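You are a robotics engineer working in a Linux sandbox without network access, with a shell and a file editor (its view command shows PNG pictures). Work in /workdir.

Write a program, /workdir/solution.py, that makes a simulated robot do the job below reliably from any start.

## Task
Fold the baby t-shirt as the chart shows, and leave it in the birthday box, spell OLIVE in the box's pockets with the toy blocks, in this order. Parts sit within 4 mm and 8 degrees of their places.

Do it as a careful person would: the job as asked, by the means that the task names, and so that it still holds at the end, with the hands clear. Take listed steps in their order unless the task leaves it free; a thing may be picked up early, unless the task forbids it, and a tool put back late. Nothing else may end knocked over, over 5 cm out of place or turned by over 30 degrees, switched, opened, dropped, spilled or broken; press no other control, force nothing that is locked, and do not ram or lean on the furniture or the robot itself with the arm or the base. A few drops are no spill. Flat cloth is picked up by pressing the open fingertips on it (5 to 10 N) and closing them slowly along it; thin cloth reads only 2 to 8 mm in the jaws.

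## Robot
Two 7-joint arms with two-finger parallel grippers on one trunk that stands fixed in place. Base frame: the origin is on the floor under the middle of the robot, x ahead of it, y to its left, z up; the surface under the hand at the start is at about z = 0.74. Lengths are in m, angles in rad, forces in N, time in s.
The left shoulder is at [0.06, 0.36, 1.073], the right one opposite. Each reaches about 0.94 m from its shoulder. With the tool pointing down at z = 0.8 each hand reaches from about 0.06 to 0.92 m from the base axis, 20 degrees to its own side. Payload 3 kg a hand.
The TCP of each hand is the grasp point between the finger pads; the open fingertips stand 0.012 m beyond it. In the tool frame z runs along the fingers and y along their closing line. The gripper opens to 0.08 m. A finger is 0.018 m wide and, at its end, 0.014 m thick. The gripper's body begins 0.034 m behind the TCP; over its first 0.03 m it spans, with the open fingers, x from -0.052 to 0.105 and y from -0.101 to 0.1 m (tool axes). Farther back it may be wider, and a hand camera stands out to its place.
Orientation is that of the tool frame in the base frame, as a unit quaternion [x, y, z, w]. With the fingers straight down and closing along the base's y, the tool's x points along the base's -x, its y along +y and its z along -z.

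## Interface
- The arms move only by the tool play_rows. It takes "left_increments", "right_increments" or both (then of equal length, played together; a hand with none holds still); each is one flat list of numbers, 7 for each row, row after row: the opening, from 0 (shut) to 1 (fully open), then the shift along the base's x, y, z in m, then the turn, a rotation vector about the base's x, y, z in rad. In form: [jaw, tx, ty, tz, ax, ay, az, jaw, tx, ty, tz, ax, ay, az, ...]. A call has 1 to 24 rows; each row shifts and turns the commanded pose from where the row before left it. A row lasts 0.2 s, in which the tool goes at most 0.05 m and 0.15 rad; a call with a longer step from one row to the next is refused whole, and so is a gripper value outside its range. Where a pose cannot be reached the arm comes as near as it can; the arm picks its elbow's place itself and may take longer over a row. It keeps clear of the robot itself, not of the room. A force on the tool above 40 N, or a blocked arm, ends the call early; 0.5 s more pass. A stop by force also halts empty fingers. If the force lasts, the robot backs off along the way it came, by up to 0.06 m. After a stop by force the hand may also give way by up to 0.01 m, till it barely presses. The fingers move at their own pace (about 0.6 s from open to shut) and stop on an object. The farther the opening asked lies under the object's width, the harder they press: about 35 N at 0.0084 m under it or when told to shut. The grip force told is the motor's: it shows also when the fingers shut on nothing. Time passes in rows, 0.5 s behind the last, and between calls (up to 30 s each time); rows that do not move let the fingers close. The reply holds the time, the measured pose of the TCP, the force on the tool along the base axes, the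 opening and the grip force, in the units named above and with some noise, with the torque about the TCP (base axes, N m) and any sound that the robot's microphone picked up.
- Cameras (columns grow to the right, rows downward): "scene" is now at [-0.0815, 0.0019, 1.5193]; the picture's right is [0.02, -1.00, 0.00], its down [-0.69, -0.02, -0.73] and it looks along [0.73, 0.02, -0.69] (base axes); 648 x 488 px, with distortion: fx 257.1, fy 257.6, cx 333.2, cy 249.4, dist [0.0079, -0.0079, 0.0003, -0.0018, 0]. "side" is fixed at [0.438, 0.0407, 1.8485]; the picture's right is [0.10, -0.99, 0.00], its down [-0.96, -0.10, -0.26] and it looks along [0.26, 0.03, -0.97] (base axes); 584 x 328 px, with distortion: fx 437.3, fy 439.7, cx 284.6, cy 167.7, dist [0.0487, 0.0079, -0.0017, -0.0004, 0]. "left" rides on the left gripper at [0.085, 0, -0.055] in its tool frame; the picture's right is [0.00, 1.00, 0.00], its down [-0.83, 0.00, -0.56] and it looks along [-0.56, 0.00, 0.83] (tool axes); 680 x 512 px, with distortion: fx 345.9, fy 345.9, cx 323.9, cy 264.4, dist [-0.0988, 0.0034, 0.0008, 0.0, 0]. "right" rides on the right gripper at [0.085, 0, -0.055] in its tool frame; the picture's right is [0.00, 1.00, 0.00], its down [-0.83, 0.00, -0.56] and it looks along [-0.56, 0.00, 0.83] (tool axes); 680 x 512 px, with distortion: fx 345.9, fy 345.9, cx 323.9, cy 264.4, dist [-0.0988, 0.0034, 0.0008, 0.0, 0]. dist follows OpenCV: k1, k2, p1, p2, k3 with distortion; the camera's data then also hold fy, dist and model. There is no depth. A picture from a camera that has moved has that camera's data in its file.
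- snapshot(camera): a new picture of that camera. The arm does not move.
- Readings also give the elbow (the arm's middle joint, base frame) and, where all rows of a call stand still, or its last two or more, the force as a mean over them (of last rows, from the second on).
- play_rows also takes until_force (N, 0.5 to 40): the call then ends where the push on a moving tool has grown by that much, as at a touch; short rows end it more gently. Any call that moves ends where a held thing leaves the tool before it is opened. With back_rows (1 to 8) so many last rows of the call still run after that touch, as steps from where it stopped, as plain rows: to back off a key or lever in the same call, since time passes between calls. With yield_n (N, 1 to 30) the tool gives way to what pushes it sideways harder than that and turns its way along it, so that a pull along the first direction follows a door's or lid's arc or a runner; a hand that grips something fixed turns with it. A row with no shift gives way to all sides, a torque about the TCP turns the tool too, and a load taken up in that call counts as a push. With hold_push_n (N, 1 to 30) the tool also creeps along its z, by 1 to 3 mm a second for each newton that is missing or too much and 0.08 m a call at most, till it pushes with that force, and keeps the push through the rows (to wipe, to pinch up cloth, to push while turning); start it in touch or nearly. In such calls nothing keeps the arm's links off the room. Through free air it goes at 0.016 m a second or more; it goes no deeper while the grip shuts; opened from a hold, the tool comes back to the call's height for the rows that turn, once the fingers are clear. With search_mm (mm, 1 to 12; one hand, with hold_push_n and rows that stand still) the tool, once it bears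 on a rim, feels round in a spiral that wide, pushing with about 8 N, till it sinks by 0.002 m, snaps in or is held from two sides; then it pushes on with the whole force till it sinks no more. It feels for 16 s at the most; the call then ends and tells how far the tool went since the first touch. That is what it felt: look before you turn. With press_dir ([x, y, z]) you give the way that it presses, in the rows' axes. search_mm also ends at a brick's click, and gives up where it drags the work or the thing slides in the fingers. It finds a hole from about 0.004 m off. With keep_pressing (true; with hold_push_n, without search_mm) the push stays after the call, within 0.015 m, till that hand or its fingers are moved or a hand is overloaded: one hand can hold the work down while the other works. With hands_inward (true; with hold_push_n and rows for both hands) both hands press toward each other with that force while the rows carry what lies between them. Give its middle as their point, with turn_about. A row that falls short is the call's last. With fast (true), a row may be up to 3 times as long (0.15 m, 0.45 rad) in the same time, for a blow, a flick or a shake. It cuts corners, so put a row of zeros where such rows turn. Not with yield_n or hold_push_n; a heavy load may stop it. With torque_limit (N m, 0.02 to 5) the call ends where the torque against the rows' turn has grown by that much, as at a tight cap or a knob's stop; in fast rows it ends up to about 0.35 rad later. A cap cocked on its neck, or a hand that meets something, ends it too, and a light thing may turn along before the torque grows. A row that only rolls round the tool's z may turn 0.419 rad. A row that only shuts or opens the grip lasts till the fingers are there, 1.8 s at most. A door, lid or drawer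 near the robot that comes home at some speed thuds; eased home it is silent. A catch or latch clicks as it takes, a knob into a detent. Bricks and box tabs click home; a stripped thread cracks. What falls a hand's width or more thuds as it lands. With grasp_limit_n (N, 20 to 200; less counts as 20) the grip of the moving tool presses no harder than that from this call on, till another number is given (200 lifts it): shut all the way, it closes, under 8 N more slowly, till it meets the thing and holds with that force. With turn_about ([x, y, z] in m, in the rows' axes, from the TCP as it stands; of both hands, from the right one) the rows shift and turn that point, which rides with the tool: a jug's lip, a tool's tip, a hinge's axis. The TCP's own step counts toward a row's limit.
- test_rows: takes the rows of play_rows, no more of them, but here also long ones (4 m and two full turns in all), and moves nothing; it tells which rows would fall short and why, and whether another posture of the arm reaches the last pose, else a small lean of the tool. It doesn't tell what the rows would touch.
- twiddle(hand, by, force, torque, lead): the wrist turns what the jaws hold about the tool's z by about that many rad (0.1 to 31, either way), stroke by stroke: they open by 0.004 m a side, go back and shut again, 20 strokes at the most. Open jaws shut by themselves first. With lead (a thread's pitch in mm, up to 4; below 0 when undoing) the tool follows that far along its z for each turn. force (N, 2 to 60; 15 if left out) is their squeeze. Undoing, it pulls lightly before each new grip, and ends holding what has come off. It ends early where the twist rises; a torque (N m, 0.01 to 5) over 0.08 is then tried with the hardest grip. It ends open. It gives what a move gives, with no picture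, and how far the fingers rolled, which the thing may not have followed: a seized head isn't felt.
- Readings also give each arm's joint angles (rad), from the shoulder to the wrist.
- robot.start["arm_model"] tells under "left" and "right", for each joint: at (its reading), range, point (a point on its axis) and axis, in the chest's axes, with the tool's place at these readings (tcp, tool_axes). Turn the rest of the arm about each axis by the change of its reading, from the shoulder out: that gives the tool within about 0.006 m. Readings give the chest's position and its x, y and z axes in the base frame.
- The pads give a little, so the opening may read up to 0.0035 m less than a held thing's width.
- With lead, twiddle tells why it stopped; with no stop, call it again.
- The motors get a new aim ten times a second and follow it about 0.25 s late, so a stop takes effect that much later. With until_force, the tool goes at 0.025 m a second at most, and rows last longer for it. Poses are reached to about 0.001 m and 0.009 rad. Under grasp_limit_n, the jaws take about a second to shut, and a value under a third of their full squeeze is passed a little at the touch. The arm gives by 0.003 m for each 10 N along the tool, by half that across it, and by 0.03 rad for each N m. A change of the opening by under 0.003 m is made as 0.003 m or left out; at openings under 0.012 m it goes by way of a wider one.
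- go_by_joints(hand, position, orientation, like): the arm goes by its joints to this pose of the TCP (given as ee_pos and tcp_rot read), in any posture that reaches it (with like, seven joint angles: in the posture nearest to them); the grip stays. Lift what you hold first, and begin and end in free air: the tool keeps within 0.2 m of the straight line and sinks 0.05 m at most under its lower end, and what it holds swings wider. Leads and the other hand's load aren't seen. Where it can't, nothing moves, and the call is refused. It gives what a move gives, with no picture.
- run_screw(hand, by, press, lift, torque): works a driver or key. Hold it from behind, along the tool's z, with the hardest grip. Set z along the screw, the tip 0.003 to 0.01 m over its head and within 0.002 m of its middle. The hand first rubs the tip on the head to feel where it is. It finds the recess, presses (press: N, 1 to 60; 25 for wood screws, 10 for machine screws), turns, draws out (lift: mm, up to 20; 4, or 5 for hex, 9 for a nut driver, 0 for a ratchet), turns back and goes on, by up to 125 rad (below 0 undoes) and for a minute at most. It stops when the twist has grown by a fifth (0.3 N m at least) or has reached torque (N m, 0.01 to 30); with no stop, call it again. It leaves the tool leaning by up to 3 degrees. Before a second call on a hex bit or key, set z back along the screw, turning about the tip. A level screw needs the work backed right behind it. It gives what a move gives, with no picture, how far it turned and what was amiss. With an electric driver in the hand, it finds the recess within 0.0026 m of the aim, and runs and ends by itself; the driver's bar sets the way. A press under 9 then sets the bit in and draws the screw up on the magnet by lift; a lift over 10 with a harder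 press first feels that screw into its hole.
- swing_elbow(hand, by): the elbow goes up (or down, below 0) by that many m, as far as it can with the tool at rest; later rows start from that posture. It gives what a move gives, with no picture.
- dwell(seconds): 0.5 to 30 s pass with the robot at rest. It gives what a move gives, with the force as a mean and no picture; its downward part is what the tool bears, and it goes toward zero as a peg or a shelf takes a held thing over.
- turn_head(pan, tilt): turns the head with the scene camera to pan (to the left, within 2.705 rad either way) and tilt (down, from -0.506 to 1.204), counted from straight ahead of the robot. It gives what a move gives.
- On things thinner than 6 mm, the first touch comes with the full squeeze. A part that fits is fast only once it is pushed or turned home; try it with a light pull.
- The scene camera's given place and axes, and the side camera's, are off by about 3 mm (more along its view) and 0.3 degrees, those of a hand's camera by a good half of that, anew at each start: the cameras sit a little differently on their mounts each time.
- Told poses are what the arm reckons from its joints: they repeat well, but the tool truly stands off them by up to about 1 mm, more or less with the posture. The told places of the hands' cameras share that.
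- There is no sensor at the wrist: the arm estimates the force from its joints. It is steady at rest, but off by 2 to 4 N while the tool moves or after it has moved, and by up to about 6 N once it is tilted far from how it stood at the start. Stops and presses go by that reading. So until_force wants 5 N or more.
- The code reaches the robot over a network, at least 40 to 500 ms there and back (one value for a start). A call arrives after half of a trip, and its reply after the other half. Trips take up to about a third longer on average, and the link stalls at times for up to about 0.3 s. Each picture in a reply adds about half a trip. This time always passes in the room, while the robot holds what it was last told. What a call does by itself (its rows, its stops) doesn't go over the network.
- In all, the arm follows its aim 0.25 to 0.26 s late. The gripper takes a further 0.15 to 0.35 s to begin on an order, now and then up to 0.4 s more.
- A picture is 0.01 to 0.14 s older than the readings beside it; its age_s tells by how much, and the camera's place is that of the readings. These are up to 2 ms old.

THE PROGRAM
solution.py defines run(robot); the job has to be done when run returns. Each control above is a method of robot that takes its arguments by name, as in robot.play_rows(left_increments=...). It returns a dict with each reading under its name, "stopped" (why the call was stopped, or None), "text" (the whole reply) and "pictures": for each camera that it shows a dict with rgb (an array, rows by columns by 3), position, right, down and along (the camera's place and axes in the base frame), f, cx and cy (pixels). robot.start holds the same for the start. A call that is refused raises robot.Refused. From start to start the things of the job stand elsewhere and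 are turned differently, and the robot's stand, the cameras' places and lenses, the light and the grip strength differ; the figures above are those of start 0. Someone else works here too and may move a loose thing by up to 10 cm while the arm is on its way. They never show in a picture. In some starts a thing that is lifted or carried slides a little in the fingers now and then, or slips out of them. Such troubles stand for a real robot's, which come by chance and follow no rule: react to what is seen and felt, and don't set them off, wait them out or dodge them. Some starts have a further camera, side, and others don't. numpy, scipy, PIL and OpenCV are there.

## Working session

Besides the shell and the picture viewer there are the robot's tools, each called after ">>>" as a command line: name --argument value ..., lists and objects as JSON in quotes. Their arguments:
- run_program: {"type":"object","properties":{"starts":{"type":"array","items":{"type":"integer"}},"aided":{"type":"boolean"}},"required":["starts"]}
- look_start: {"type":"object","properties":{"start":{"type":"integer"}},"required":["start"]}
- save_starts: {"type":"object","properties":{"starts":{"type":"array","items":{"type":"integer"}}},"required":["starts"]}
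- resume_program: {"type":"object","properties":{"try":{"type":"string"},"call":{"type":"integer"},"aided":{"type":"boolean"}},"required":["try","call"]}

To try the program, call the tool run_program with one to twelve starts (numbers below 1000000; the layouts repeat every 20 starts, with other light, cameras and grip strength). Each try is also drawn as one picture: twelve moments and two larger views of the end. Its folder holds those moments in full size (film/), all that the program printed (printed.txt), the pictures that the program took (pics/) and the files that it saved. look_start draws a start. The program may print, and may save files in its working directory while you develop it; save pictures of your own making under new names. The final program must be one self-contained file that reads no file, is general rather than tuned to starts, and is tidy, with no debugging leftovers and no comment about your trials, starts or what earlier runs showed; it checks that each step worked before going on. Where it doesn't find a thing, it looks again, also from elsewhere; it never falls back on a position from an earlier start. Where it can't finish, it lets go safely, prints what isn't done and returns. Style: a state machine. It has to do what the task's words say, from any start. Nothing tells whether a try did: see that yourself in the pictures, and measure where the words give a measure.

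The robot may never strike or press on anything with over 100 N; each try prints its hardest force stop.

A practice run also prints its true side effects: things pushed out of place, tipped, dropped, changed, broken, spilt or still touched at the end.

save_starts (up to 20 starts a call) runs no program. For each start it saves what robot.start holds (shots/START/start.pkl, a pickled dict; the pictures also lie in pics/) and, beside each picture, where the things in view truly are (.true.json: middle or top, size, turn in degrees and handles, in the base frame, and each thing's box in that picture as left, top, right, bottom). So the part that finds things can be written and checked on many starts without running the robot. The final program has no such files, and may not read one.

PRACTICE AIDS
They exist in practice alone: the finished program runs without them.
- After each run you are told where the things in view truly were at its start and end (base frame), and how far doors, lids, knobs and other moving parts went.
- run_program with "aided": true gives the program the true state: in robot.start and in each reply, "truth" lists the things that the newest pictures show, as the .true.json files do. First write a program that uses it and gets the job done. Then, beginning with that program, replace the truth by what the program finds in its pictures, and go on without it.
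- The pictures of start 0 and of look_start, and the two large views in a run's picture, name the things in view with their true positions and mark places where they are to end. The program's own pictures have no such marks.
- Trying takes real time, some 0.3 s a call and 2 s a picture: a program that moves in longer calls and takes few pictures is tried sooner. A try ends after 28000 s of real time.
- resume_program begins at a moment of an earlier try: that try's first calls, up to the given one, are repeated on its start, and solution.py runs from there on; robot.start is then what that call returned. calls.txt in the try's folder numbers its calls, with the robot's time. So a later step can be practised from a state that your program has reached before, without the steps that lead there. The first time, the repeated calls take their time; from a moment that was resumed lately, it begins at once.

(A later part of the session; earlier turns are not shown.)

```bash
cd /workdir && for f in wrap_shirt.py exp013.py exp014.py fake2.py fake3.py tb2.py tb3.py tb4.py ts1.py mk.sh; do echo "#### $f"; cat $f; done; ls runs
```

```text
#### wrap_shirt.py


# ---- experiment wrapper
import time, traceback, builtins
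_log=open('log.txt','w')
np.set_printoptions(precision=4,suppress=True,linewidth=200)
def print(*a):
    _log.write(' '.join(f'{x:.4f}' if isinstance(x,float) else str(x) for x in a)+'\n'); _log.flush()
IDS= {0: [0.6577, -0.0452, 1.0077], 1: [0.6605, -0.153, 1.0781], 2: [0.5659, -0.1448, 1.0394], 3: [0.5265, -0.13, 1.0866], 4: [0.5378, -0.1067, 1.015], 5: [0.6299, -0.1142, 1.0629], 6: [0.6469, -0.1997, 1.0478], 7: [0.5886, -0.1674, 1.0523], 8: [0.6442, -0.1307, 1.0904], 9: [0.5019, -0.229, 1.0721], 10: [0.4821, -0.0498, 1.0445], 11: [0.6222, -0.1398, 1.0833], 12: [0.6463, -0.1083, 1.0255], 13: [0.5315, -0.1118, 1.0808], 14: [0.6714, -0.1139, 1.0905], 15: [0.48, -0.0727, 1.0371], 16: [0.6711, -0.1308, 1.0329], 17: [0.4089, -0.039, 1.0803], 18: [0.5803, -0.1012, 1.0886], 19: [0.5134, -0.0854, 0.9853]}
SHIRT_LOG=True
def sid(robot):
    p=np.array(robot.start['right_ee_pos'])
    return min(IDS,key=lambda k:np.linalg.norm(p-IDS[k]))
class Spy:
    def __init__(s,robot): s.r=robot; s.start=robot.start; s.Refused=robot.Refused; s.truth=None; s.last=robot.start; s.n=0
    def __getattr__(s,n):
        def f(**k):
            r=getattr(s.r,n)(**k); s.n+=1
            try:
                if 'left_ee_pos' in r: s.last=r
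                if r.get('stopped') and 'as much as was asked' not in r['stopped']: print('    STOP',s.n,r['stopped'][:110])
                if r.get('truth'):
                    s.truth=r['truth']
                    if n=='snapshot' and k['camera']!='scene':
                        for t in r['truth']:
                            if 'block' in t['name'] and np.linalg.norm(np.array(t['centre'][:2])-s.last[k['camera']+'_ee_pos'][:2])<0.04: print('      tb',t['name'][:3],t['centre'],t['yaw']+90,t['tilt'])
                            if 'birth' in t['name'] and 'centre' in t and k['camera']=='right': print('      tbox',t.get('centre'),t.get('yaw'))
                            if 'shirt' in t['name'] and SHIRT_LOG: print('      truth',{k:t[k] for k in ('top_z','own_corners','lies_open','neck') if k in t})
            except Exception as e: print('spy',repr(e))
            return r
        return f
#### exp013.py
V={0:dict(WAY='N',TIDY='pps'),1:dict(WAY='N',TIDY='spp'),2:dict(WAY='N',TIDY='ddp'),3:dict(WAY='N',TIDY='pds',FOLD_INSET=0.006,FOLD_OPENING=0.35),
   4:dict(WAY='N',TIDY='sdp',FOLD_INSET=0.018,FOLD_OPENING=0.6),5:dict(WAY='R',TIDY='pps'),6:dict(WAY='R',TIDY='ssp'),8:dict(WAY='R',TIDY='dps'),
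   10:dict(WAY='R',TIDY='psd',FOLD_INSET=0.018,FOLD_OPENING=0.6),11:dict(WAY='R1',TIDY='spd'),12:dict(WAY='R1',TIDY='dsp',FOLD_INSET=0.02,FOLD_OPENING=0.7),13:dict(WAY='N',TIDY='ppp')}
def run(robot):
    k=sid(robot); t0=time.time(); print('exp',k,V[k])
    try:
        arms=Arms(Spy(robot)); room=Room(arms); print(room.heap,room.edge)
        job=FoldShirt(arms,room); job.__dict__.update(V[k]); job.run(job.spread)
    except Exception: print(traceback.format_exc())
    print('real',time.time()-t0)
#### exp014.py
SHIRT_LOG=False
TIP={2:('L',1),3:('O',2),1:('V',1),12:('E',1)}
def run(robot):
    k=sid(robot); t0=time.time(); print('exp',k)
    try:
        arms=Arms(Spy(robot)); room=Room(arms); print(room.heap,room.edge,room.box.origin)
        job=SpellName(arms,room)
        job.extra=shirt_outline(robot.start['pictures']['scene'],(0.72,0.0),0.75,0.003,(0.25,0.7))
        fs=job.free_spot
        def free_spot(letter,r):
            ex=job.extra
            import cv2
            P=np.stack(np.meshgrid(np.arange(0.5,0.95,0.01),np.arange(-0.4,0.4,0.01)),-1).reshape(-1,2)
            job.extra=np.array([p for p in P if cv2.pointPolygonTest(ex.astype(np.float32),tuple(p),False)>=0])
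            s=fs(letter,r); job.extra=ex; print('    spot',s); return s
        job.free_spot=free_spot
        if k in TIP:
            L,n=TIP[k]; job.survey(); job.letter=L
            for i in range(n):
                g=job.best_grasp(L); job.look_closely(g); b=job.blocks[L]; hand='left'
                if i==0:
                    spot=np.array([0.585,0.27]); held=job.take(job.best_grasp(L,-b.frame.angle+(90 if k==1 else 0))); 
                    job.set_down(hand,pose(spot,held[2],held[3]-b.frame.angle+(90 if k==1 else 0))); job.blocks[L]=b._replace(frame=Frame(spot,90 if k==1 else 0))
                    job.look_closely(job.upright_grasp(L,hand,180 if k!=1 else 90)); b=job.blocks[L]
                yaw=wrapped(b.frame.angle,180,90)-360
                grasp=Grasp(hand,pose(b.frame.origin+0.006*heading(yaw),0.763,yaw,45*heading(yaw)),BLOCK_OPENING)
                arms.go(hand,raised(grasp.pose,0.06)); job.take(grasp); job.set_down(hand,pose(b.frame.origin,0.77,yaw,-24*heading(yaw)))
                job.blocks[L]=b._replace(letter_up=False)
        job.run(job.survey)
        print('seated',job.seated)
    except Exception: print(traceback.format_exc())
    print('real',time.time()-t0,arms.reading['time_s'])
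#### fake2.py
"""dry run with scripted outlines"""
import sys,pickle,numpy as np,o
from scipy.spatial.transform import Rotation as Rot
import solution as S
class Fake:
    class Refused(Exception): pass
    def __init__(s,k):
        s.start=pickle.load(open(f'shots/{k}/start.pkl','rb')); s.st=dict(s.start); s.st['stopped']=None; s.worst=0
    def play_rows(s,left_increments=None,right_increments=None,**kw):
        tr={}
        for h,rows in (('left',left_increments),('right',right_increments)):
            if not rows: continue
            rows=np.array(rows).reshape(-1,7); assert len(rows)<=24
            p=np.array(s.st[h+'_ee_pos']); q=Rot.from_quat(s.st[h+'_tcp_rot']); tr[h]=[]
            for r in rows:
                assert 0<=r[0]<=1 and np.linalg.norm(r[1:4])<=0.05 and np.linalg.norm(r[4:])<=0.15,(h,r)
                p=p+r[1:4]; q=Rot.from_rotvec(r[4:])*q; tr[h].append((p,q))
            s.st[h+'_ee_pos']=p.round(4).tolist(); s.st[h+'_tcp_rot']=q.as_quat().tolist(); s.st[h+'_width']=max(0.003,r[0]*0.08); s.st[h+'_grip_force']=30 if r[0]==0 else 0
        s.st["time_s"]+=0.5+0.2*len(left_increments or right_increments)/7
        if VERB:
            a=S.Arms.__new__(S.Arms); a.reading=s.st
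            S.print('         ',f"{s.st['time_s']:.1f}",a.pose('left').round(3),a.pose('right').round(3),kw or '')
        return dict(s.st)
    def dwell(s,seconds): return dict(s.st)
    def snapshot(s,camera):
        if camera=='scene': return {'pictures':s.start['pictures']}
        return {'pictures':{camera:o.load('runs/002_start0/pics/007_left.png')}}
def poly(fr,c): c=np.array(c,float); return fr.world(S.along_polygon(np.vstack([c,c[:1]]),0.001))
H=S.SHIRT_HALF
def look(self,z,yaw=-90):
    real(self,z,yaw) if not self.visits['smooth'] else moves(self,z,yaw)
    v=self.visits; l=self.lane
    if not v['smooth']: return S.shirt_outline(self.picture,(0.77,0.1),0.748)+(0,l-0.045)
    if not v['draw_in']:
        far=H*[1,-1]
        if v['smooth']<4: far=far.copy(); far[-2,1]=-0.1
        return poly(S.Frame((0.6,l+0.165),104),np.vstack([H,far[::-1]]))
    if not v['turn_strip']:
        fr=S.Frame((0.6,l+0.165),104) if v['draw_in']==1 else S.Frame((0.728,l+0.165),92)
        return poly(fr,np.vstack([H,[[-0.34,-0.073],[-0.022,-0.075],[0,-0.042]]]))
    if not v['turn_into_box']: return poly(S.Frame(self.middle,self.axis),[[0.17,0.042],[0.148,0.075],[-0.17,0.075],[-0.17,-0.075],[0.148,-0.075],[0.17,-0.042]])
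    return poly(S.Frame(self.middle,self.axis),[[0.09,0.042],[0.07,0.075],[-0.09,0.075],[-0.09,-0.075],[0.07,-0.075],[0.09,-0.042]])
real=S.FoldShirt.look
def moves(self,z,yaw):
    try: real(self,z,yaw)
    except S.Trouble as t:
        if 'not in view' not in str(t): raise
S.FoldShirt.look=look
VERB=len(sys.argv)>2
for k in eval(sys.argv[1]): S.run(Fake(k))
#### fake3.py
"""dry run of the blocks with scripted sight"""
import sys,pickle,json,glob,numpy as np,o
from scipy.spatial.transform import Rotation as Rot
import solution as S
VERB=len(sys.argv)>2
class Fake:
    class Refused(Exception): pass
    def __init__(s,k):
        global W
        W=s; s.start=pickle.load(open(f'shots/{k}/start.pkl','rb')); s.st=dict(s.start); s.st['stopped']=None; s.st['text']=''
        f=glob.glob(f'/workdir/shots/{k}/pics/*scene*.true.json') or glob.glob(f'/workdir/shots/{k}/*scene*.true.json'); t=json.load(open(f[0])); t=t if isinstance(t,list) else t.get('things',t)
        C=dict(zip(('red','orange','green','blue','purple'),'OLIVE'))
        s.B={C[x['name'].split()[0]]:[np.array(x['centre']),Rot.from_euler('z',x['yaw']+90,degrees=True)] for x in t if 'block' in x['name']}
        s.held={}; s.box=S.Frame((0.841,-0.3-0.2*(k==9)),0)
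    def play_rows(s,left_increments=None,right_increments=None,**kw):
        for h,rows in (('left',left_increments),('right',right_increments)):
            if not rows: continue
            rows=np.array(rows).reshape(-1,7); assert len(rows)<=24
            p=np.array(s.st[h+'_ee_pos']); q=Rot.from_quat(s.st[h+'_tcp_rot'])
            for r in rows:
                assert 0<=r[0]<=1 and np.linalg.norm(r[1:4])<=0.05 and np.linalg.norm(r[4:])<=0.15,(h,r)
                if r[0]==0 and h not in s.held:
                    for L,(c,R) in s.B.items():
                        if np.linalg.norm(c-p)<0.025: s.held[h]=(L,q.inv().apply(c-p),q.inv()*R)
                if r[0]>0.4 and h in s.held:
                    L=s.held.pop(h)[0]; c,R=s.B[L]; M=R.as_matrix(); i=np.argmax(np.abs(M[2])); up=M[:,i]*np.sign(M[2,i]); ax=np.cross(up,[0,0,1])
                    s.B[L]=[np.array([*c[:2],0.778 if S.over_box(s.box,c[:2]) else 0.756]),Rot.from_rotvec(S.unit(ax)*np.arcsin(np.linalg.norm(ax)))*R]
                p=p+r[1:4]; q=Rot.from_rotvec(r[4:])*q
                if h in s.held: L,d,R=s.held[h]; s.B[L]=[p+q.apply(d),q*R]
            s.st[h+'_ee_pos']=p.round(4).tolist(); s.st[h+'_tcp_rot']=q.as_quat().tolist(); s.st[h+'_width']=0.031 if h in s.held else r[0]*0.08; s.st[h+'_grip_force']=30 if r[0]==0 else 0
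        s.st["time_s"]+=0.5+0.2*len(left_increments or right_increments)/7
        a=S.Arms.__new__(S.Arms); a.reading=s.st
        for h in S.HANDS:
            if S.wrist_twist(h,a.pose(h),a.pose(h)[3])>145: S.print('TWIST',h,a.pose(h))
        if VERB: S.print('         ',f"{s.st['time_s']:.1f}",a.pose('left').round(3),a.pose('right').round(3),kw or '')
        return dict(s.st)
    def dwell(s,seconds): return dict(s.st)
    def snapshot(s,camera): return {'pictures':{camera:dict(position=s.st[camera+'_ee_pos'])}}
def block(L):
    c,R=W.B[L]; M=R.as_matrix(); up=M[2,2]>0.9; a=M[:,0] if abs(M[2,0])<0.5 else M[:,1]
    return S.Block(S.Frame(c[:2],S.angle_of(a)),S.ON_TABLE if c[2]<0.76 else S.IN_POCKET,up,0.9)
S.mount_error=lambda p:np.zeros(3)
S.find_block=lambda pic,L,near,half,box: block(L) if (np.abs(W.B[L][0][:2]-near)<half).all() else None
S.find_box=lambda *a:W.box
S.fit_pockets=lambda *a:(W.box,0.3)
S.match_top=lambda pic,g,top,L,slack:block(L)
S.refine_top=lambda pic,b,L:b
S.shows_letter=lambda pic,b,L,out: W.B[L][1].apply([0,0,1])[:2]@S.heading(out)>0.9
for k in eval(sys.argv[1]): S.run(Fake(k))
#### tb2.py
import pickle,o,cv2,numpy as np,time
from vis import *
C=dict(zip(('red','orange','green','blue','purple'),NAME))
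for s in (0,1,5,6,9,10,12,13):
    d=pickle.load(open(f'runs/010_start{s}/shots.pkl','rb')); dy=-0.2*(s==9); box=Frame((0.841,-0.3+dy),0)
    for e in d:
        if e['tag'] not in ('blocks',) and not (s in (6,9,12) and e['tag'] in('blocks3','hover','after','box')): continue
        T={C[t['name'].split()[0]]:t for t in e['truth'] if 'block' in t['name']}
        out=[]; t0=time.time()
        for L in NAME:
            b=find_block(e['pic'],L,(0.76,e['pic']['position'][1]),(0.3,0.35),box); t=T.get(L)
            if b is None: out.append(L+(' miss' if t else ' -')); continue
            if t is None: out.append(f'{L} FALSE {b.frame.origin.round(3)} {b.likeness:.2f} {b.letter_up}'); continue
            er=(b.frame.origin-t['centre'][:2])*1000
            out.append(f"{L} {er[0]:.1f},{er[1]:.1f} {wrapped(b.frame.angle-t['yaw']-90):.0f}° {b.likeness:.2f}"+('' if b.letter_up else ' dot')+(f' z{b.top:.3f}/{t["foot_top_z"][1]} tilt {t["tilt"]}' if b.top>0.773 or t['tilt'] else ''))
        print(s,e['tag'],' | '.join(out),f'{time.time()-t0:.1f}s')
#### tb3.py
import o,numpy as np,time,sys,glob,json
from vis import *
def go(run,k,fs,letters,box=Frame((0.841,-0.3),0)):
    for f in fs:
        c=o.load(f); out=[]; t=time.time()
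        for L in letters:
            b=find_block(c,L,(0.75,c['position'][1]),(0.24,0.34),box)
            out.append(f"{L} {b.frame.origin.round(3)} {b.frame.angle:.0f} {b.top:.3f} {'up' if b.letter_up else 'no'} {b.likeness:.2f}" if b else L+' -')
        print(k,f.split('/')[-1],' | '.join(out),f'{time.time()-t:.1f}')
fs=o.pics('runs/015_start3'); go('',3,fs[4:14],'O')
fs=o.pics('runs/015_start1'); go('',1,fs[5:9],'IV')
#### tb4.py
import o,numpy as np,pickle
from vis import *
import vis; vis.has_colour=lambda *a:True
from multiprocessing import Pool
def one(f):
    c=o.load(f); R=[]
    if c['position'][1]<-0.15: return R
    for L in NAME:
        b=find_block(c,L,(0.75,c['position'][1]),(0.24,0.34),Frame((0.841,-0.5),0))
        if b and b.letter_up and b.likeness>0.8:
            g=np.abs(np.abs(grid(32)).max(-1)-0.011)<0.001
            col=lambda face:ground_colour(c,face)
            R.append((L,'top',*col(top_face(b.frame,b.top))))
            to=c['position']-[*b.frame.origin,0.756]; a=wrapped(b.frame.angle,angle_of(to),90)
            if heading(a)@to[:2]/to[2]>0.35 and match_face(c,side_face(Frame(b.frame.origin,a),b.top),L,2)[0]>0.7: R.append((L,'side',*col(side_face(Frame(b.frame.origin,a),b.top))))
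    return R
fs=[f for d in o.runs('015') for f in o.pics(d)[:22]]
R=sum(Pool(2).map(one,fs),[])
for L in NAME:
    for w in ('top','side'):
        x=np.array([r[2:] for r in R if r[:2]==(L,w)]); h=wrapped(x[:,0],HUES[L]); print(L,w,len(x),np.percentile(h,[0,5,50,95,100]).round(0),np.percentile(x[:,1],[0,50,100]).round(2))
#### ts1.py
import o,numpy as np,re,ast
from vis import *
np.set_printoptions(precision=3,suppress=True,linewidth=200)
E=SHIRT_EDGE
for d in o.runs('013'):
    L=open(d+'/log.txt').read().split('\n'); fs=[f for f in o.pics(d) if 'left' in f]
    st=[l.split(': ')[1] for l in L if re.match(r'\d+ s: ',l)]
    for f,s in zip(fs,st):
        if s not in('smooth','draw_in'): continue
        c=o.load(f); ol=shirt_outline(c,(0.67,0.04),0.744); T=E if s=='smooth' else E[E[:,1]>-0.055]
        g=[Frame(middle_of(ol)+turned([0.17,v],a),a) for a in (94,106) for v in(-0.03,0,0.03)]
        w,sh=fit_shirt(ol,0.52,T,g)
        if s=='draw_in' and w.world([-0.1,0.195])[0]<0.51: continue
        up,su=fit_shirt(ol,0.52,T[T[:,0]>-0.16],[w]); lo,sl=fit_shirt(ol,0.52,T[(T[:,0]<-0.2)&(T[:,1]>-0.04)],[w,Frame(w.world([0.0,0.04]),w.angle+9)])
        P=lo.local(ol); U=up.local(ol)
        print(d[-2:],s,f'{w.angle:.0f} {sh:.2f} up {up.angle:.1f} {su:.2f} lo {lo.angle:.1f} {sl:.2f}','mid',up.local(lo.world([-0.17,0])),'far',np.array([reach_at(U,u,-1) for u in(-0.05,-0.1,-0.17)]),np.array([reach_at(P,u,-1) for u in(-0.2,-0.26,-0.3,-0.322)]))
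#### mk.sh
#!/bin/bash
# mk.sh extra files...
cd /workdir
python3 - "$@" <<'P'
import glob,sys
parts=[open(f).read().strip('\n') for f in sorted(glob.glob('src/*.py'))]
open('vis.py','w').write('\n\n\n'.join(parts)+'\n')
open('solution.py','w').write('\n\n\n'.join(parts+[open(f).read().strip('\n') for f in sys.argv[1:]])+'\n')
P
002_start0
003_start0
004_start0
004_start1
004_start2
004_start3
004_start4
004_start5
005_start0
005_start1
005_start10
005_start2
005_start3
005_start4
005_start5
005_start6
005_start8
006_start0
006_start1
006_start10
006_start11
006_start12
006_start2
006_start3
006_start4
006_start5
006_start6
006_start7
006_start8
007_start0
007_start1
007_start3
008_start0
008_start1
008_start10
008_start11
008_start12
008_start13
008_start2
008_start3
008_start4
008_start5
008_start6
008_start8
009_start0
009_start1
009_start10
009_start11
009_start12
009_start13
009_start2
009_start3
009_start4
009_start5
009_start6
009_start8
010_start0
010_start1
010_start10
010_start12
010_start13
010_start5
010_start6
010_start9
011_start0
012_start1
013_start0
013_start1
013_start10
013_start11
013_start12
013_start13
013_start2
013_start3
013_start4
013_start5
013_start6
013_start8
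014_start0
014_start1
014_start10
014_start12
014_start14
014_start15
014_start2
014_start3
014_start4
014_start5
014_start7
014_start9
015_start0
015_start1
015_start10
015_start12
015_start14
015_start15
015_start2
015_start3
015_start5
015_start9
```

```bash
cd /workdir && cat fin.py seq.py lg.py o.py; cat runs/013_start5/log.txt; ls runs/013_start5 runs/013_start5/pics
```

```text
import o,sys,cv2,numpy as np
# fin.py run pattern index [res] : one ortho picture per start around the box
run,pat,idx=sys.argv[1],sys.argv[2],int(sys.argv[3]); res=float(sys.argv[4]) if len(sys.argv)>4 else 0.0007
ims=[]
for d in o.runs(run):
    k=d.split('start')[-1]; fs=o.pics(d,'*'+pat)
    if not fs: continue
    c=o.load(fs[idx]); y=-0.2 if int(k)%20==9 else 0
    ims.append(o.lab(o.ortho(c,x0=0.55,x1=0.89,y0=-0.45+y,y1=-0.15+y,res=res,z=0.758),k))
o.mont(ims,4)
import o,sys,cv2,numpy as np
# seq.py run scale starts maxcols [first]
run,sc=sys.argv[1],float(sys.argv[2]); S=sys.argv[3]; n=int(sys.argv[4]); a=int(sys.argv[5]) if len(sys.argv)>5 else 0
ims=[]
for d in o.runs(run):
    k=d.split('start')[-1]
    if S!='all' and k not in S.split(','): continue
    fs=[f for f in o.pics(d) if 'scene' not in f][a:a+n]; row=[]
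    for f in fs:
        c=o.load(f); y=-0.33 if c['position'][1]<-0.2 else 0.0
        row.append(o.lab(o.ortho(c,x0=0.47,x1=0.92,y0=-0.2+y,y1=0.27+y,res=0.001/sc,z=0.748,grid=sc>0.7),k+' '+f.split('/')[-1][:3]))
    ims+=row+[np.zeros((5,5,3),np.uint8)]*(n-len(row))
o.mont(ims,n if n>1 else 4)
import sys,re,o
# lg.py run starts regex
run,S,pat=sys.argv[1:4]
for d in o.runs(run):
    k=d.split('start')[-1]
    if S!='all' and k not in S.split(','): continue
    print('==',k)
    for l in open(d+'/log.txt'):
        if re.search(pat,l):
            l=l.replace('array','').replace('np.float64',''); l=re.sub(r'(\d\.\d{3})\d+',r'\1',l); l=re.sub(r'\s+',' ',l); print(' ',l[:230])
import cv2,numpy as np,sys,glob,os,json
def load(f):
    c=json.load(open(f[:-4]+'.json')); c={k:(np.array(v) if isinstance(v,list) else v) for k,v in c.items()}
    c['rgb']=cv2.imread(f)[:,:,::-1].copy(); return c
def project(c,P):
    d=P-c['position']; z=d@c['along']; z=np.maximum(z,1e-3); x=d@c['right']/z; y=d@c['down']/z
    k1,k2,p1,p2,k3=c['dist']; r2=np.minimum(x*x+y*y,2.5); g=1+k1*r2+k2*r2*r2
    return np.stack([c['cx']+c['f']*(x*g+2*p1*x*y+p2*(r2+2*x*x)),c['cy']+c['fy']*(y*g+p1*(r2+2*y*y)+2*p2*x*y)],-1)
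def ortho(c,x0=0.48,x1=0.98,y0=-0.22,y1=0.3,res=0.001,z=0.744,grid=True):
    X,Y=np.meshgrid(np.arange(x1,x0,-res),np.arange(y1,y0,-res),indexing='ij')
    uv=project(c,np.stack([X,Y,np.full_like(X,z)],-1)).astype(np.float32)
    im=cv2.remap(c['rgb'][:,:,::-1],uv[...,0],uv[...,1],cv2.INTER_CUBIC)
    if grid:
        for x in np.arange(np.ceil(x0*20)/20,x1,0.05):
            for y in np.arange(np.ceil(y0*20)/20,y1,0.05):
                cv2.circle(im,(int(round((y1-y)/res)),int(round((x1-x)/res))),1,(0,0,255),-1)
        for x in np.arange(np.ceil(x0*10)/10,x1,0.1): cv2.putText(im,f'{x:.1f}',(0,int((x1-x)/res)+4),0,0.4,(0,0,255),1)
        for y in np.arange(np.ceil(y0*10)/10,y1,0.1): cv2.putText(im,f'{y:.1f}',(int((y1-y)/res)-10,im.shape[0]-4),0,0.4,(0,0,255),1)
    return im
def mont(ims,cols,out='v/a.png',sc=1):
    H=max(i.shape[0] for i in ims);W=max(i.shape[1] for i in ims)
    o=np.zeros((H*((len(ims)+cols-1)//cols),W*cols,3),np.uint8)
    for k,i in enumerate(ims): o[k//cols*H:k//cols*H+i.shape[0],k%cols*W:k%cols*W+i.shape[1]]=i
    cv2.imwrite(out,cv2.resize(o,None,fx=sc,fy=sc,interpolation=cv2.INTER_AREA if sc<1 else cv2.INTER_CUBIC))
def lab(im,t):
    cv2.putText(im,t,(30,16),0,0.55,(0,0,0),3);cv2.putText(im,t,(30,16),0,0.55,(0,255,255),1);return im
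def runs(n): return sorted(glob.glob(f'runs/{n}_*'),key=lambda d:int(''.join(ch for ch in d.split('start')[-1] if ch.isdigit()) or 0))
def pics(d,pat='*'): return [f for f in sorted(glob.glob(f'{d}/pics/{pat}.png')) if '/000_' not in f]
def view(f,mode):
    c=load(f)
    if mode=='o': im=ortho(c,**({'y0':-0.42,'y1':0.1} if f.split('/')[1].endswith('start9') else {}))
    else:
        im=c['rgb'][:,:,::-1].copy()
        if 'left' in f or 'right' in f: im=cv2.resize(cv2.rotate(im,cv2.ROTATE_180),(520,392),interpolation=cv2.INTER_AREA)
        elif 'scene' in f:
            u,v=project(c,np.array([0.68,0.04,0.92])).astype(int); w=int(c['f']*0.4)
            im=cv2.resize(im[max(v-w,0):v+w,max(u-w,0):u+w],(500,500),interpolation=cv2.INTER_CUBIC)
    return lab(im,f.split('/')[1].split('_')[-1]+' '+os.path.basename(f)[:-4])
if __name__=='__main__':
    # o.py run cols scale spec...   spec = pattern:index:mode
    ims=[]
    for d in runs(sys.argv[1]) if not os.path.isdir(sys.argv[1]) else [sys.argv[1]]:
        for sp in sys.argv[4:]:
            pat,idx,mode=sp.split(':'); fs=pics(d,'*'+pat)
            if idx!='a':
                try: fs=[fs[int(idx)]]
                except IndexError: ims.append(np.zeros((10,10,3),np.uint8)); continue
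            ims+=[view(f,mode) for f in fs]
    mont(ims,int(sys.argv[2]),sc=float(sys.argv[3]))
exp 5 {'WAY': 'R', 'TIDY': 'pps'}
[0.7591 0.0983] 0.5100
0 s: spread
      truth {'top_z': 0.802, 'own_corners': [[0.739, 0.003, 0.742], [0.78, 0.033, 0.762], [0.884, 0.055, 0.743], [0.702, 0.172, 0.741]], 'lies_open': 0.27, 'neck': [0.86, 0.1, 0.748]}
    pinch {'left': (array([  0.6941,   0.1606,   0.7549, -89.9187,  -0.3314,   9.7356]), 0.0018, 22.1), 'right': (array([ 0.74  ,  0.0103,  0.7557, 89.9187,  0.3985, -9.9783]), 0.0039, 22.1)}
19 s: smooth
      truth {'top_z': 0.769, 'own_corners': [[0.738, -0.09, 0.76], [0.562, -0.146, 0.744], [0.509, 0.089, 0.646], [0.806, 0.173, 0.747]], 'lies_open': 0.85, 'neck': [0.601, 0.202, 0.742]}
    flat [0.6005 0.2172] 99.5307 0.6674
    far corner [0.1338 0.1234 0.1126 0.1113]
    pinch {'right': (array([ 0.7593, -0.0852,  0.757 , 99.4936,  0.3971,  0.1143]), 0.0029, 21.7)}
30 s: smooth
      truth {'top_z': 0.761, 'own_corners': [[0.775, -0.091, 0.752], [0.595, -0.155, 0.745], [0.507, 0.07, 0.655], [0.806, 0.173, 0.747]], 'lies_open': 0.86, 'neck': [0.6, 0.198, 0.742]}
    flat [0.5992 0.2101] 103.4127 0.7696
    far corner [0.1308 0.1251 0.1227 0.132 ]
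    side [0.1909 0.124 ] (0.076, 0.071)
    pinch {'left': (array([  0.8093,   0.1575,   0.7544, -76.675 ,  -0.0899,   0.0711]), 0.0018, 21.2), 'right': (array([  0.795 ,  -0.0739,   0.7568, 103.396 ,  -0.3218,  -0.0378]), 0.0018, 22.2)}
44 s: draw_in
      truth {'top_z': 0.77, 'own_corners': [[0.708, -0.109, 0.748], [0.602, -0.156, 0.744], [0.507, 0.067, 0.657], [0.57, 0.118, 0.757]], 'lies_open': 0.63, 'neck': [0.603, 0.195, 0.742]}
    flat [0.5944 0.2104] 111.4759 0.8466
    far fold [0.0721 0.0639 0.0562 0.0522 0.0404 0.0395]
    slid {'left': array([  0.7827,   0.1321,   0.7563, -88.0552,  -0.    ,  -0.    ]), 'right': array([ 0.7616, -0.0578,  0.7576, 91.7828, -0.0747, -0.4064])}
54 s: draw_in
      truth {'top_z': 0.766, 'own_corners': [[0.725, -0.125, 0.748], [0.608, -0.136, 0.744], [0.521, 0.131, 0.745], [0.674, 0.128, 0.756]], 'lies_open': 0.71, 'neck': [0.729, 0.195, 0.742]}
    flat [0.7184 0.2156] 92.5297 0.9226
    far fold [0.0806 0.0754 0.0662 0.059  0.0503 0.0514]
    side [0.1929 0.1159] [0.0776 0.084 ]
    pinch {'left': (array([  0.5306,   0.1057,   0.7545, -87.7312,  -0.    ,  -0.    ]), 0.0021, 21.7), 'right': (array([ 0.6166, -0.112 ,  0.7554, 92.4309, -0.2482,  0.2379]), 0.0021, 22.7)}
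70 s: turn_strip
      truth {'top_z': 0.765, 'own_corners': [[0.722, -0.127, 0.748], [0.683, -0.132, 0.759], [0.757, 0.135, 0.764], [0.668, 0.124, 0.756]], 'lies_open': 0.47, 'neck': [0.718, 0.195, 0.742]}
    band [0.7171 0.0395] 88.9770 length 0.3443 widths [0.1412 0.137  0.1311 0.1281 0.1251 0.1291]
    slid {'left': array([   0.7906,    0.0851,    0.7585, -157.7398,   -0.0885,    0.4498]), 'right': array([ 0.5865,  0.0017,  0.757 , 21.4293, -0.3589,  0.0487])}
80 s: turn_strip
      truth {'top_z': 0.763, 'own_corners': [[0.55, -0.023, 0.749], [0.53, 0.013, 0.757], [0.805, 0.049, 0.759], [0.762, 0.127, 0.751]], 'lies_open': 0.48, 'neck': [0.847, 0.111, 0.742]}
    band [0.6965 0.048 ] 23.0813 length 0.3414 widths [0.1405 0.1384 0.1327 0.1301 0.128  0.1359]
    pinch {'left': (array([  0.5294,   0.0324,   0.7562, -67.189 ,  -3.3835,   7.3412]), 0.0023, 22.3), 'right': (array([  0.5779,  -0.0593,   0.7585, 113.3211,   3.0351,  -7.0789]), 0.0029, 21.7)}
103 s: turn_into_box
      truth {'top_z': 0.783, 'own_corners': [[0.774, 0.068, 0.762], [0.751, 0.108, 0.751], [0.74, 0.02, 0.755], [0.698, 0.098, 0.75]], 'lies_open': 0.26, 'neck': [0.783, 0.083, 0.742]}
    band [0.7038 0.0502] 23.7414 length 0.1775 widths [0.1405 0.1377 0.14   0.139  0.1377 0.1379]
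    slid {'right': array([  0.6421,   0.0104,   0.7631, 175.1852,  -0.5918,  -0.4339])}
117 s: turn_into_box
      truth {'top_z': 0.778, 'own_corners': [[0.57, 0.032, 0.754], [0.569, -0.01, 0.751], [0.627, 0.059, 0.755], [0.618, -0.03, 0.75]], 'lies_open': 0.26, 'neck': [0.556, 0.031, 0.742]}
    band [0.635  0.0151] 167.8379 length 0.1859 widths [0.1439 0.1416 0.1416 0.1385 0.1368 0.1363]
      truth {'top_z': 0.778, 'own_corners': [[0.57, 0.032, 0.754], [0.569, -0.01, 0.751], [0.627, 0.059, 0.755], [0.618, -0.03, 0.75]], 'lies_open': 0.26, 'neck': [0.556, 0.031, 0.742]}
    box [ 0.8395 -0.3007] -0.1644
    pinch {'left': (array([   0.7198,    0.0494,    0.761 , -101.9797,    1.8013,   10.1705]), 0.0034, 21.7), 'right': (array([ 0.6977, -0.0514,  0.7616, 77.8585, -2.1932, -9.8826]), 0.0068, 18.6)}
    up {'left': (0.0034, 22.2), 'right': (0.0065, 18.3)}
      truth {'top_z': 0.981, 'own_corners': [[0.573, 0.043, 0.82], [0.562, -0.025, 0.838], [0.6, 0.063, 0.851], [0.584, -0.029, 0.86]], 'lies_open': 0.1, 'neck': [0.615, 0.01, 0.787]}
      truth {'top_z': 0.97, 'own_corners': [[0.738, -0.238, 0.803], [0.747, -0.311, 0.823], [0.758, -0.218, 0.839], [0.766, -0.305, 0.836]], 'lies_open': 0.1, 'neck': [0.77, -0.261, 0.777]}
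    laid {'left': (array([  0.6069,  -0.2068,   0.7677, -90.3283, -15.3508,  10.216 ]), 0.0031, 22.1), 'right': (array([  0.6066,  -0.3101,   0.7688,  90.082 , -14.962 ,  -9.9359]), 0.0065, 18.8)}
145 s: check
      truth {'top_z': 0.784, 'own_corners': [[0.729, -0.229, 0.745], [0.715, -0.316, 0.748], [0.711, -0.217, 0.757], [0.732, -0.294, 0.752]], 'lies_open': 0.29, 'neck': [0.771, -0.264, 0.746]}
    final ((0.6819959282875061, -0.25918447971343994), (0.1553838551044464, 0.18961982429027557), 88.72696685791016) 0.0252
real 2509.2125
runs/013_start5:
calls.txt
film
film.png
log.txt
pics
printed.txt
solution.py

runs/013_start5/pics:
000_left.json
000_left.png
000_right.json
000_right.png
000_scene.json
000_scene.png
000_side.json
000_side.png
002_left.json
002_left.png
012_left.json
012_left.png
020_left.json
020_left.png
028_left.json
028_left.png
036_left.json
036_left.png
044_left.json
044_left.png
052_left.json
052_left.png
062_left.json
062_left.png
070_left.json
070_left.png
073_right.json
073_right.png
078_scene.json
078_scene.png
080_scene.json
080_scene.png
085_right.json
085_right.png
```

```bash
cd /workdir && python3 fin.py 013 right -1 2>&1 | tail -15
```

```text
(no output)
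```

View /workdir/v/a.png

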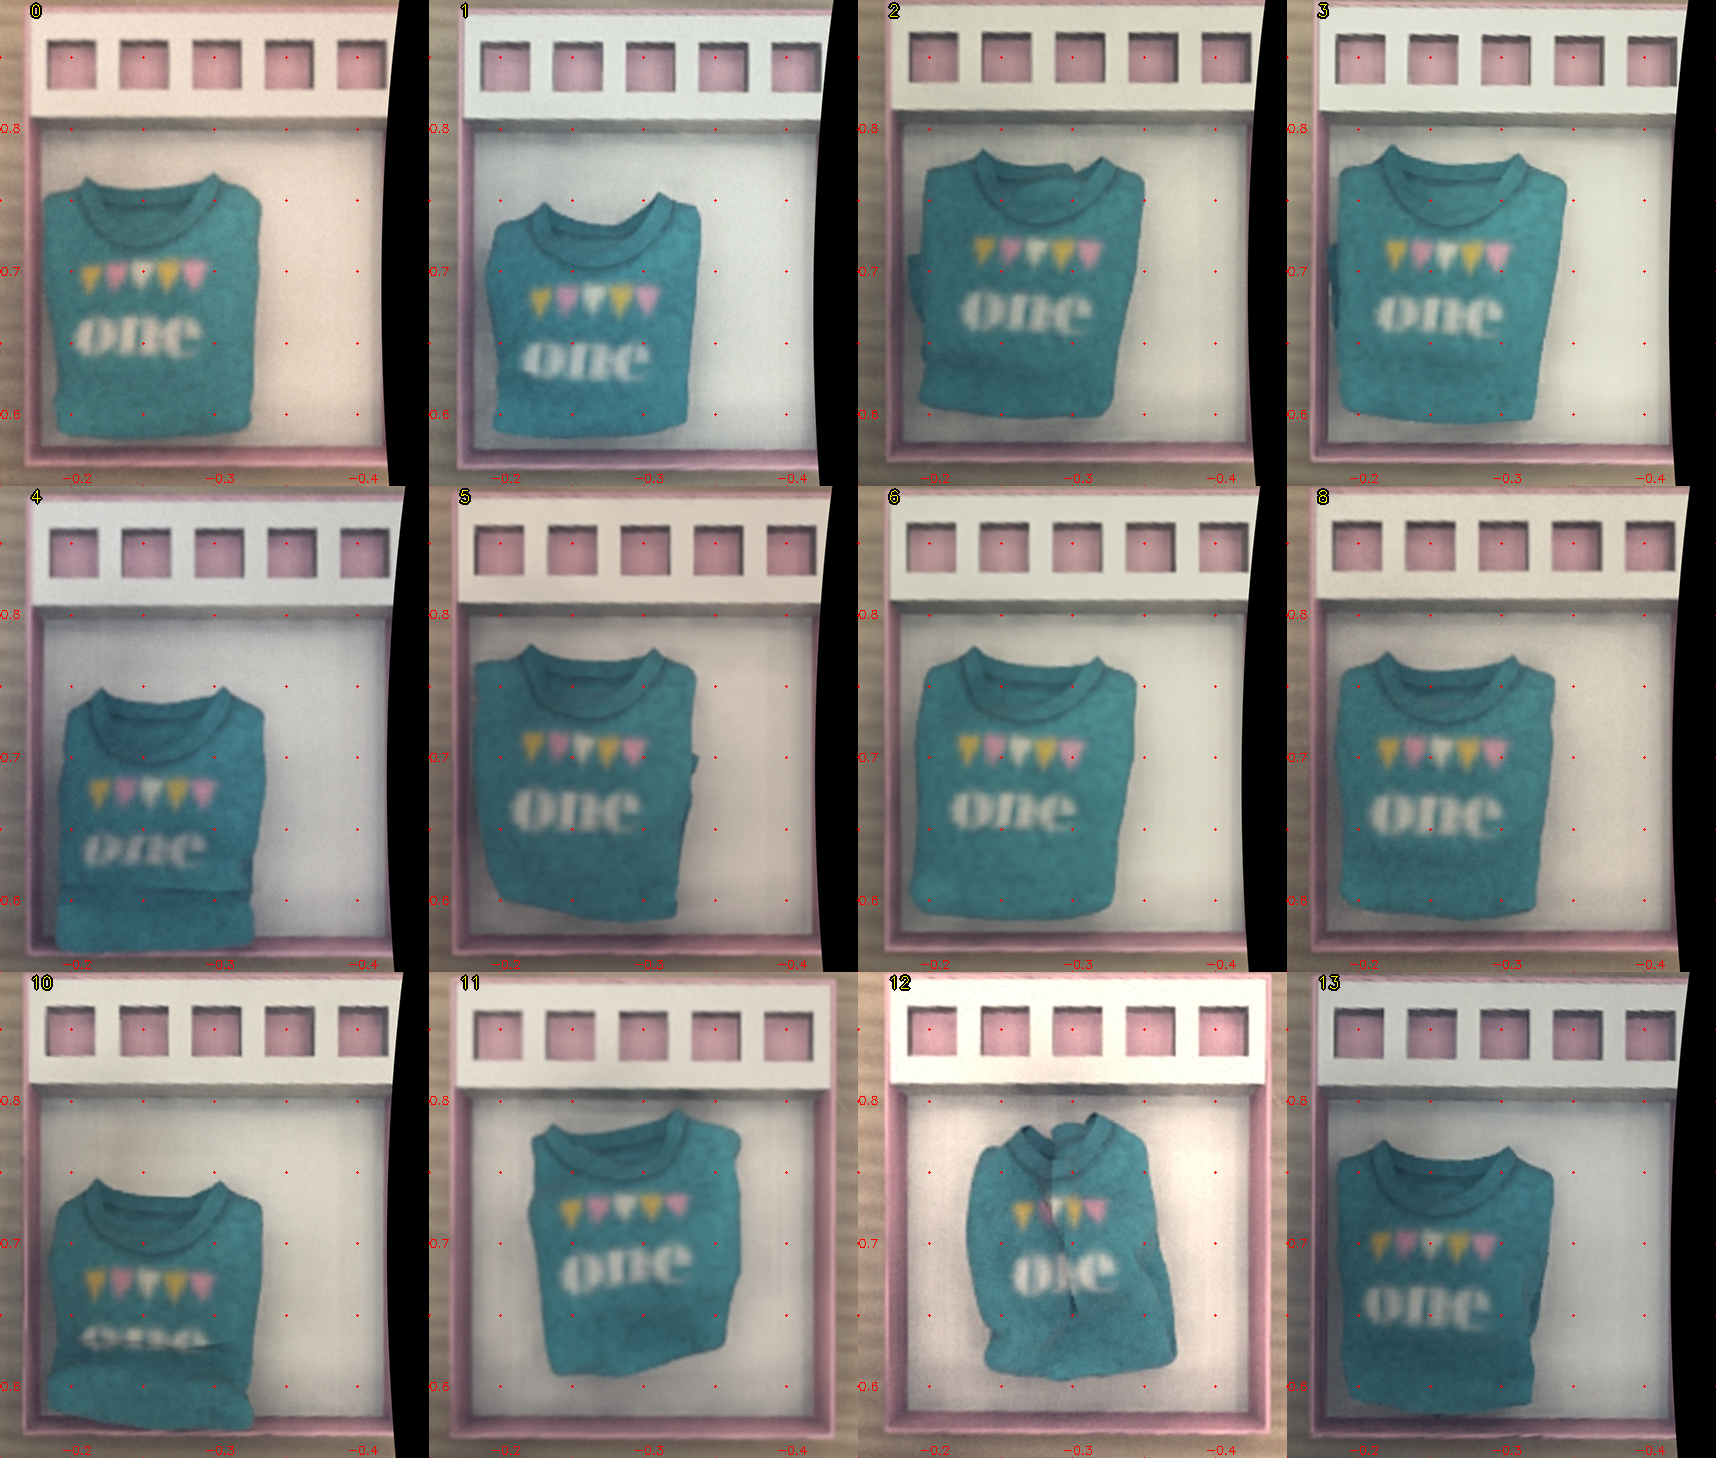

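```bash
cd /workdir && python3 seq.py 013 0.75 1,6,2,4 6 1
```

```text
(no output)
```

View /workdir/v/a.png

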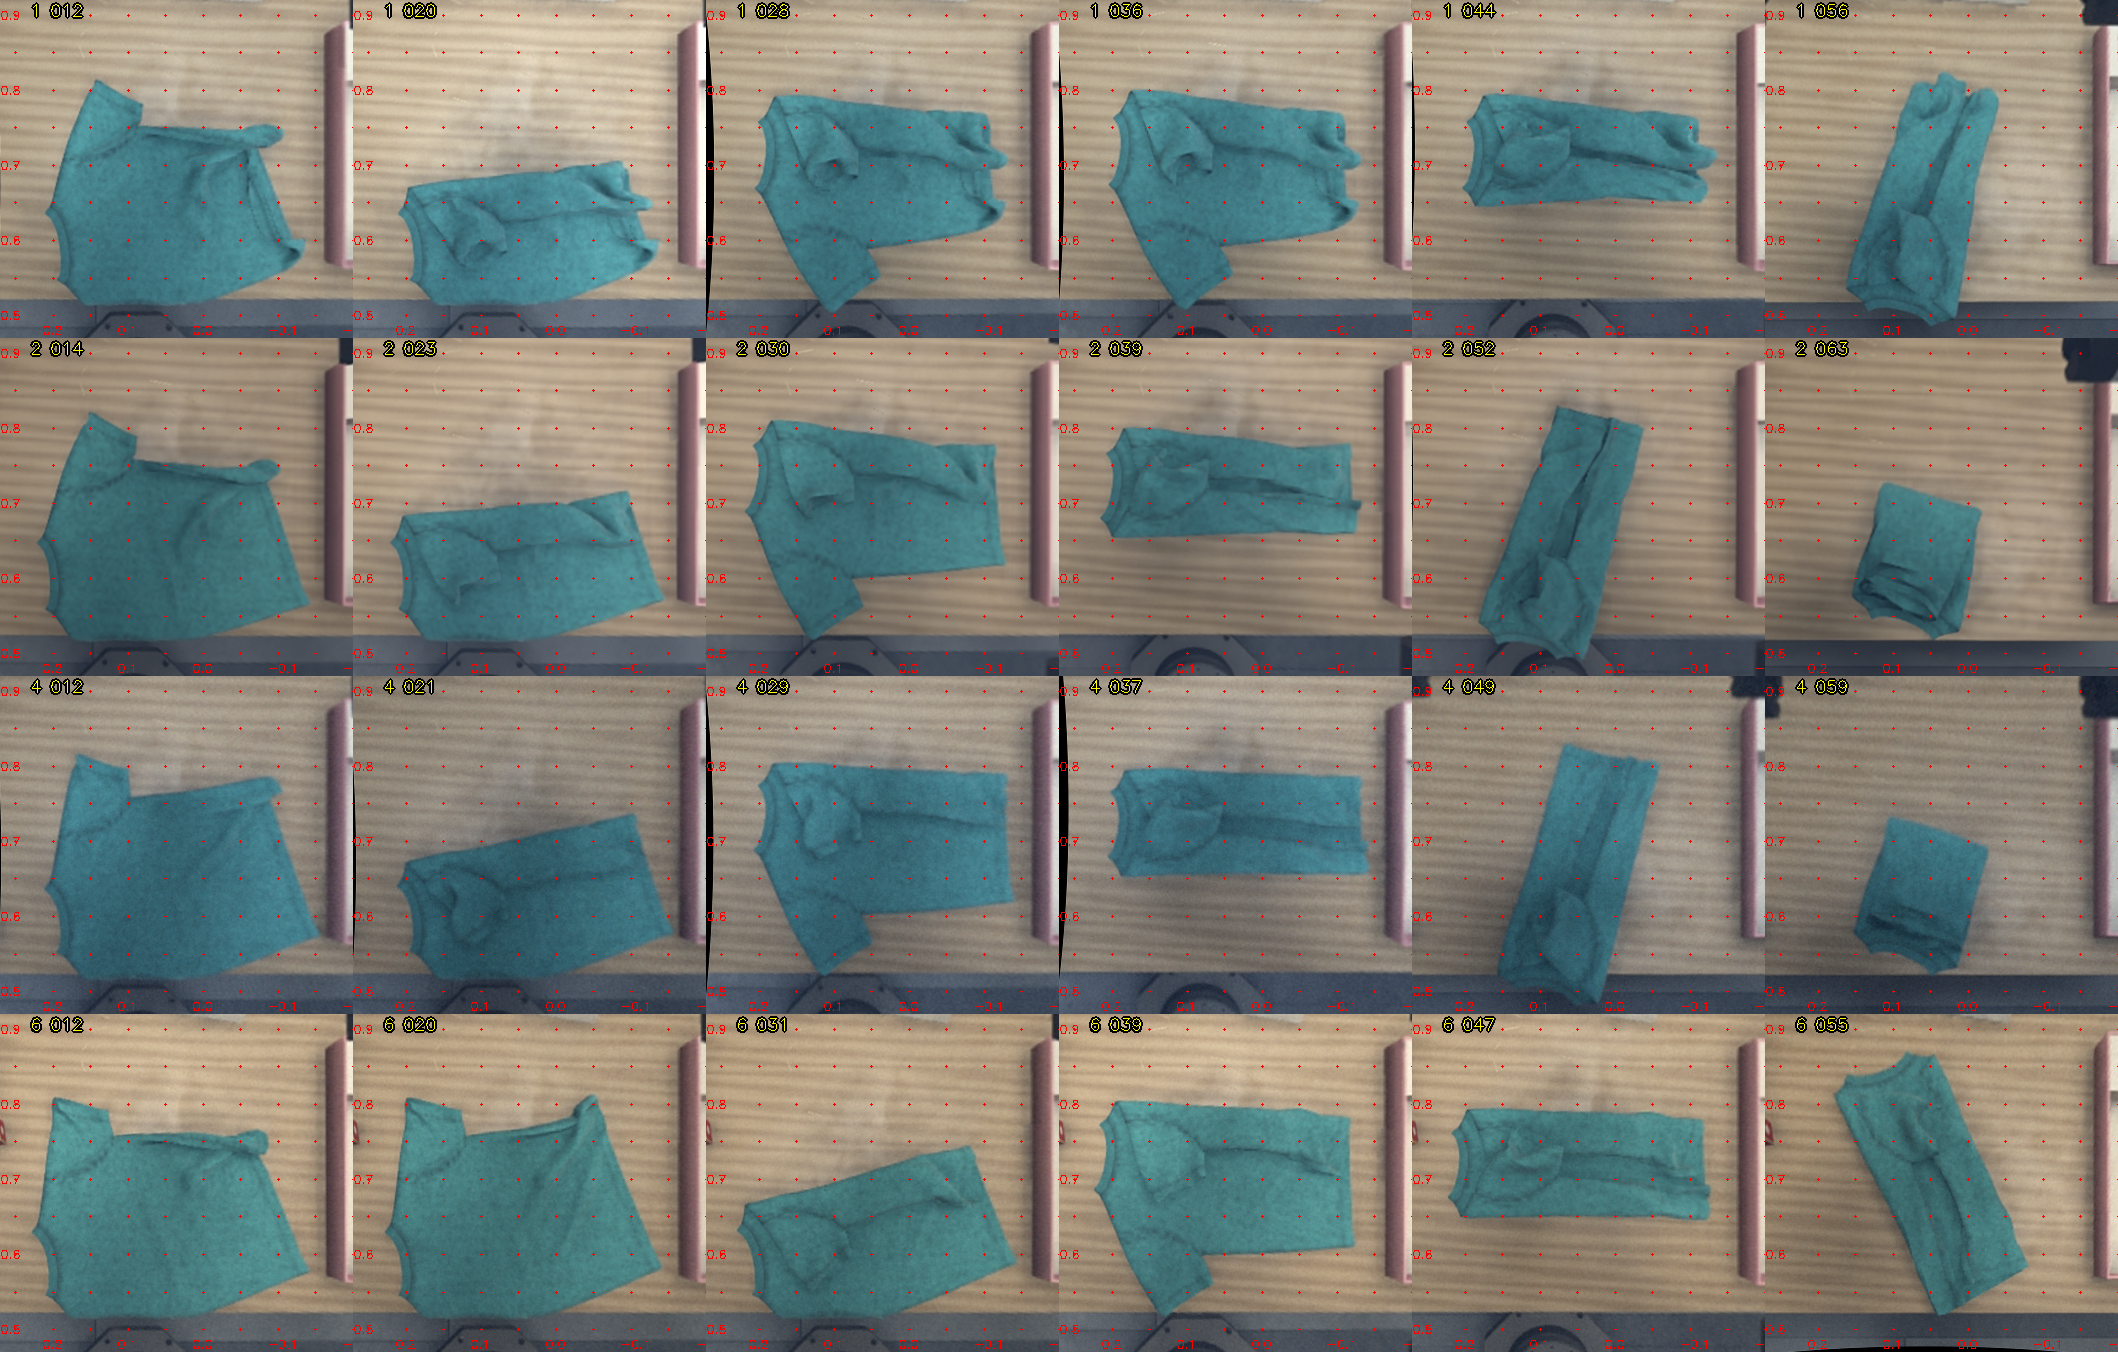

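```bash
cd /workdir && for r in 008 009; do echo "## $r"; awk '/^V *=|^V=/,/^def run/' runs/${r}_start0/solution.py | head -30; done; sed -n '/def spread/,/^def /p' runs/009_start0/solution.py | head -40; python3 seq.py 009 0.7 all 1 1
```

```text
## 008
V={0:dict(),1:dict(c=0.3),2:dict(lean=22),3:dict(tidy=0),4:dict(seq='SH'),5:dict(seq='HS'),6:dict(sl=0.012,s4='press'),8:dict(hu=0.035),
   10:dict(tidy=0,lean=22,c=0.2,s4='press'),11:dict(lean=22,c=0.0,hu=0.035),12:dict(tidy=0,seq='SH',lean=22),13:dict(c=0.2,sl=0.05,firm=True,w=0.07)}
def run(robot):
## 009
V={0:dict(s6='a',s7='u'),1:dict(s6='a',s7='v',wipe=0.045,zr=0.76),2:dict(s6='b',s7='u',wipe=0.045,zr=0.757,fw=0.02),3:dict(s6='c',s7='u',wipe=0.045,zr=0.763,wop=0.5),
   4:dict(s6='c',s7='two',zr=0.80),5:dict(s6='c',s7='two',sweep=0.7595,fw=0.02),6:dict(s6='c',s7='v',sweep=0.762),8:dict(s6='a',s7='u',op6=0.75,H=(0.742,0.003),hy=0,fw=0.02),
   10:dict(s6='b',s7='u',H=(0.746,0.008),lean=20),11:dict(s6='c',s7='u',H=(0.738,-0.004),wipe=0.045,zr=0.76,lean=20),12:dict(s6='a',s7='u',H=(0.712,0.008),fw=0.02,lean=20),13:dict(s6='c',s7='two',zr=0.83,e=0.09)}
def run(robot):
def spread(r,o):
    d=0.07; sep=0.28; A=np.array([0.690,0.157]);H=o['H']
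    r.move({'left':[([0.66,0.2,0.88],tool(-90,-10),0.3)],'right':[([0.68,-0.05,0.88],tool(90,-10),0.3)]})
    pinch(r,{'right':(H,tool(o['hy'],-10)),'left':(A,tool(-90,-10))})
    yl=0.185; yr=yl-sep; QL,QR=tool(-90),tool(90)
    r.move({'left':[([0.66,0.17,0.9],QL),([0.56,yl,1.06+d],),([0.45,yl,1.03+d],)],'right':[([0.66,-0.06,0.9],QR),([0.56,yr,1.06],),([0.45,yr,1.03],)]}); r.info('up')
    X=0.84; e=o['e']; zr=o['zr']
    r.move({'left':[([0.45,yl,0.80+d],),([0.47+d,yl,0.785],),([X-0.025,yl,0.775],QL),([X,yl+0.005,0.762],QL)],
           'right':[([0.45,yr,0.80],),([0.47,yr,0.785],),([X-0.025-e,yr,max(zr,0.775)],QR),([X-e,yr+0.005,zr],QR)]}); r.info('laid')
    if o['wipe']:
        r.play({'left':[[0.25]+[0]*6]+[[0.25,0,0,0.012,0,0,0]]*3,'right':[[o['wop']]+[0]*6]+[[o['wop'],o['wipe']/3,0,0,0,0,0]]*3})
    release(r,SH,[0,0])
def arc(r,G,c=0.2,zend=0.766,N=8,step=0.03,Q=None):
```

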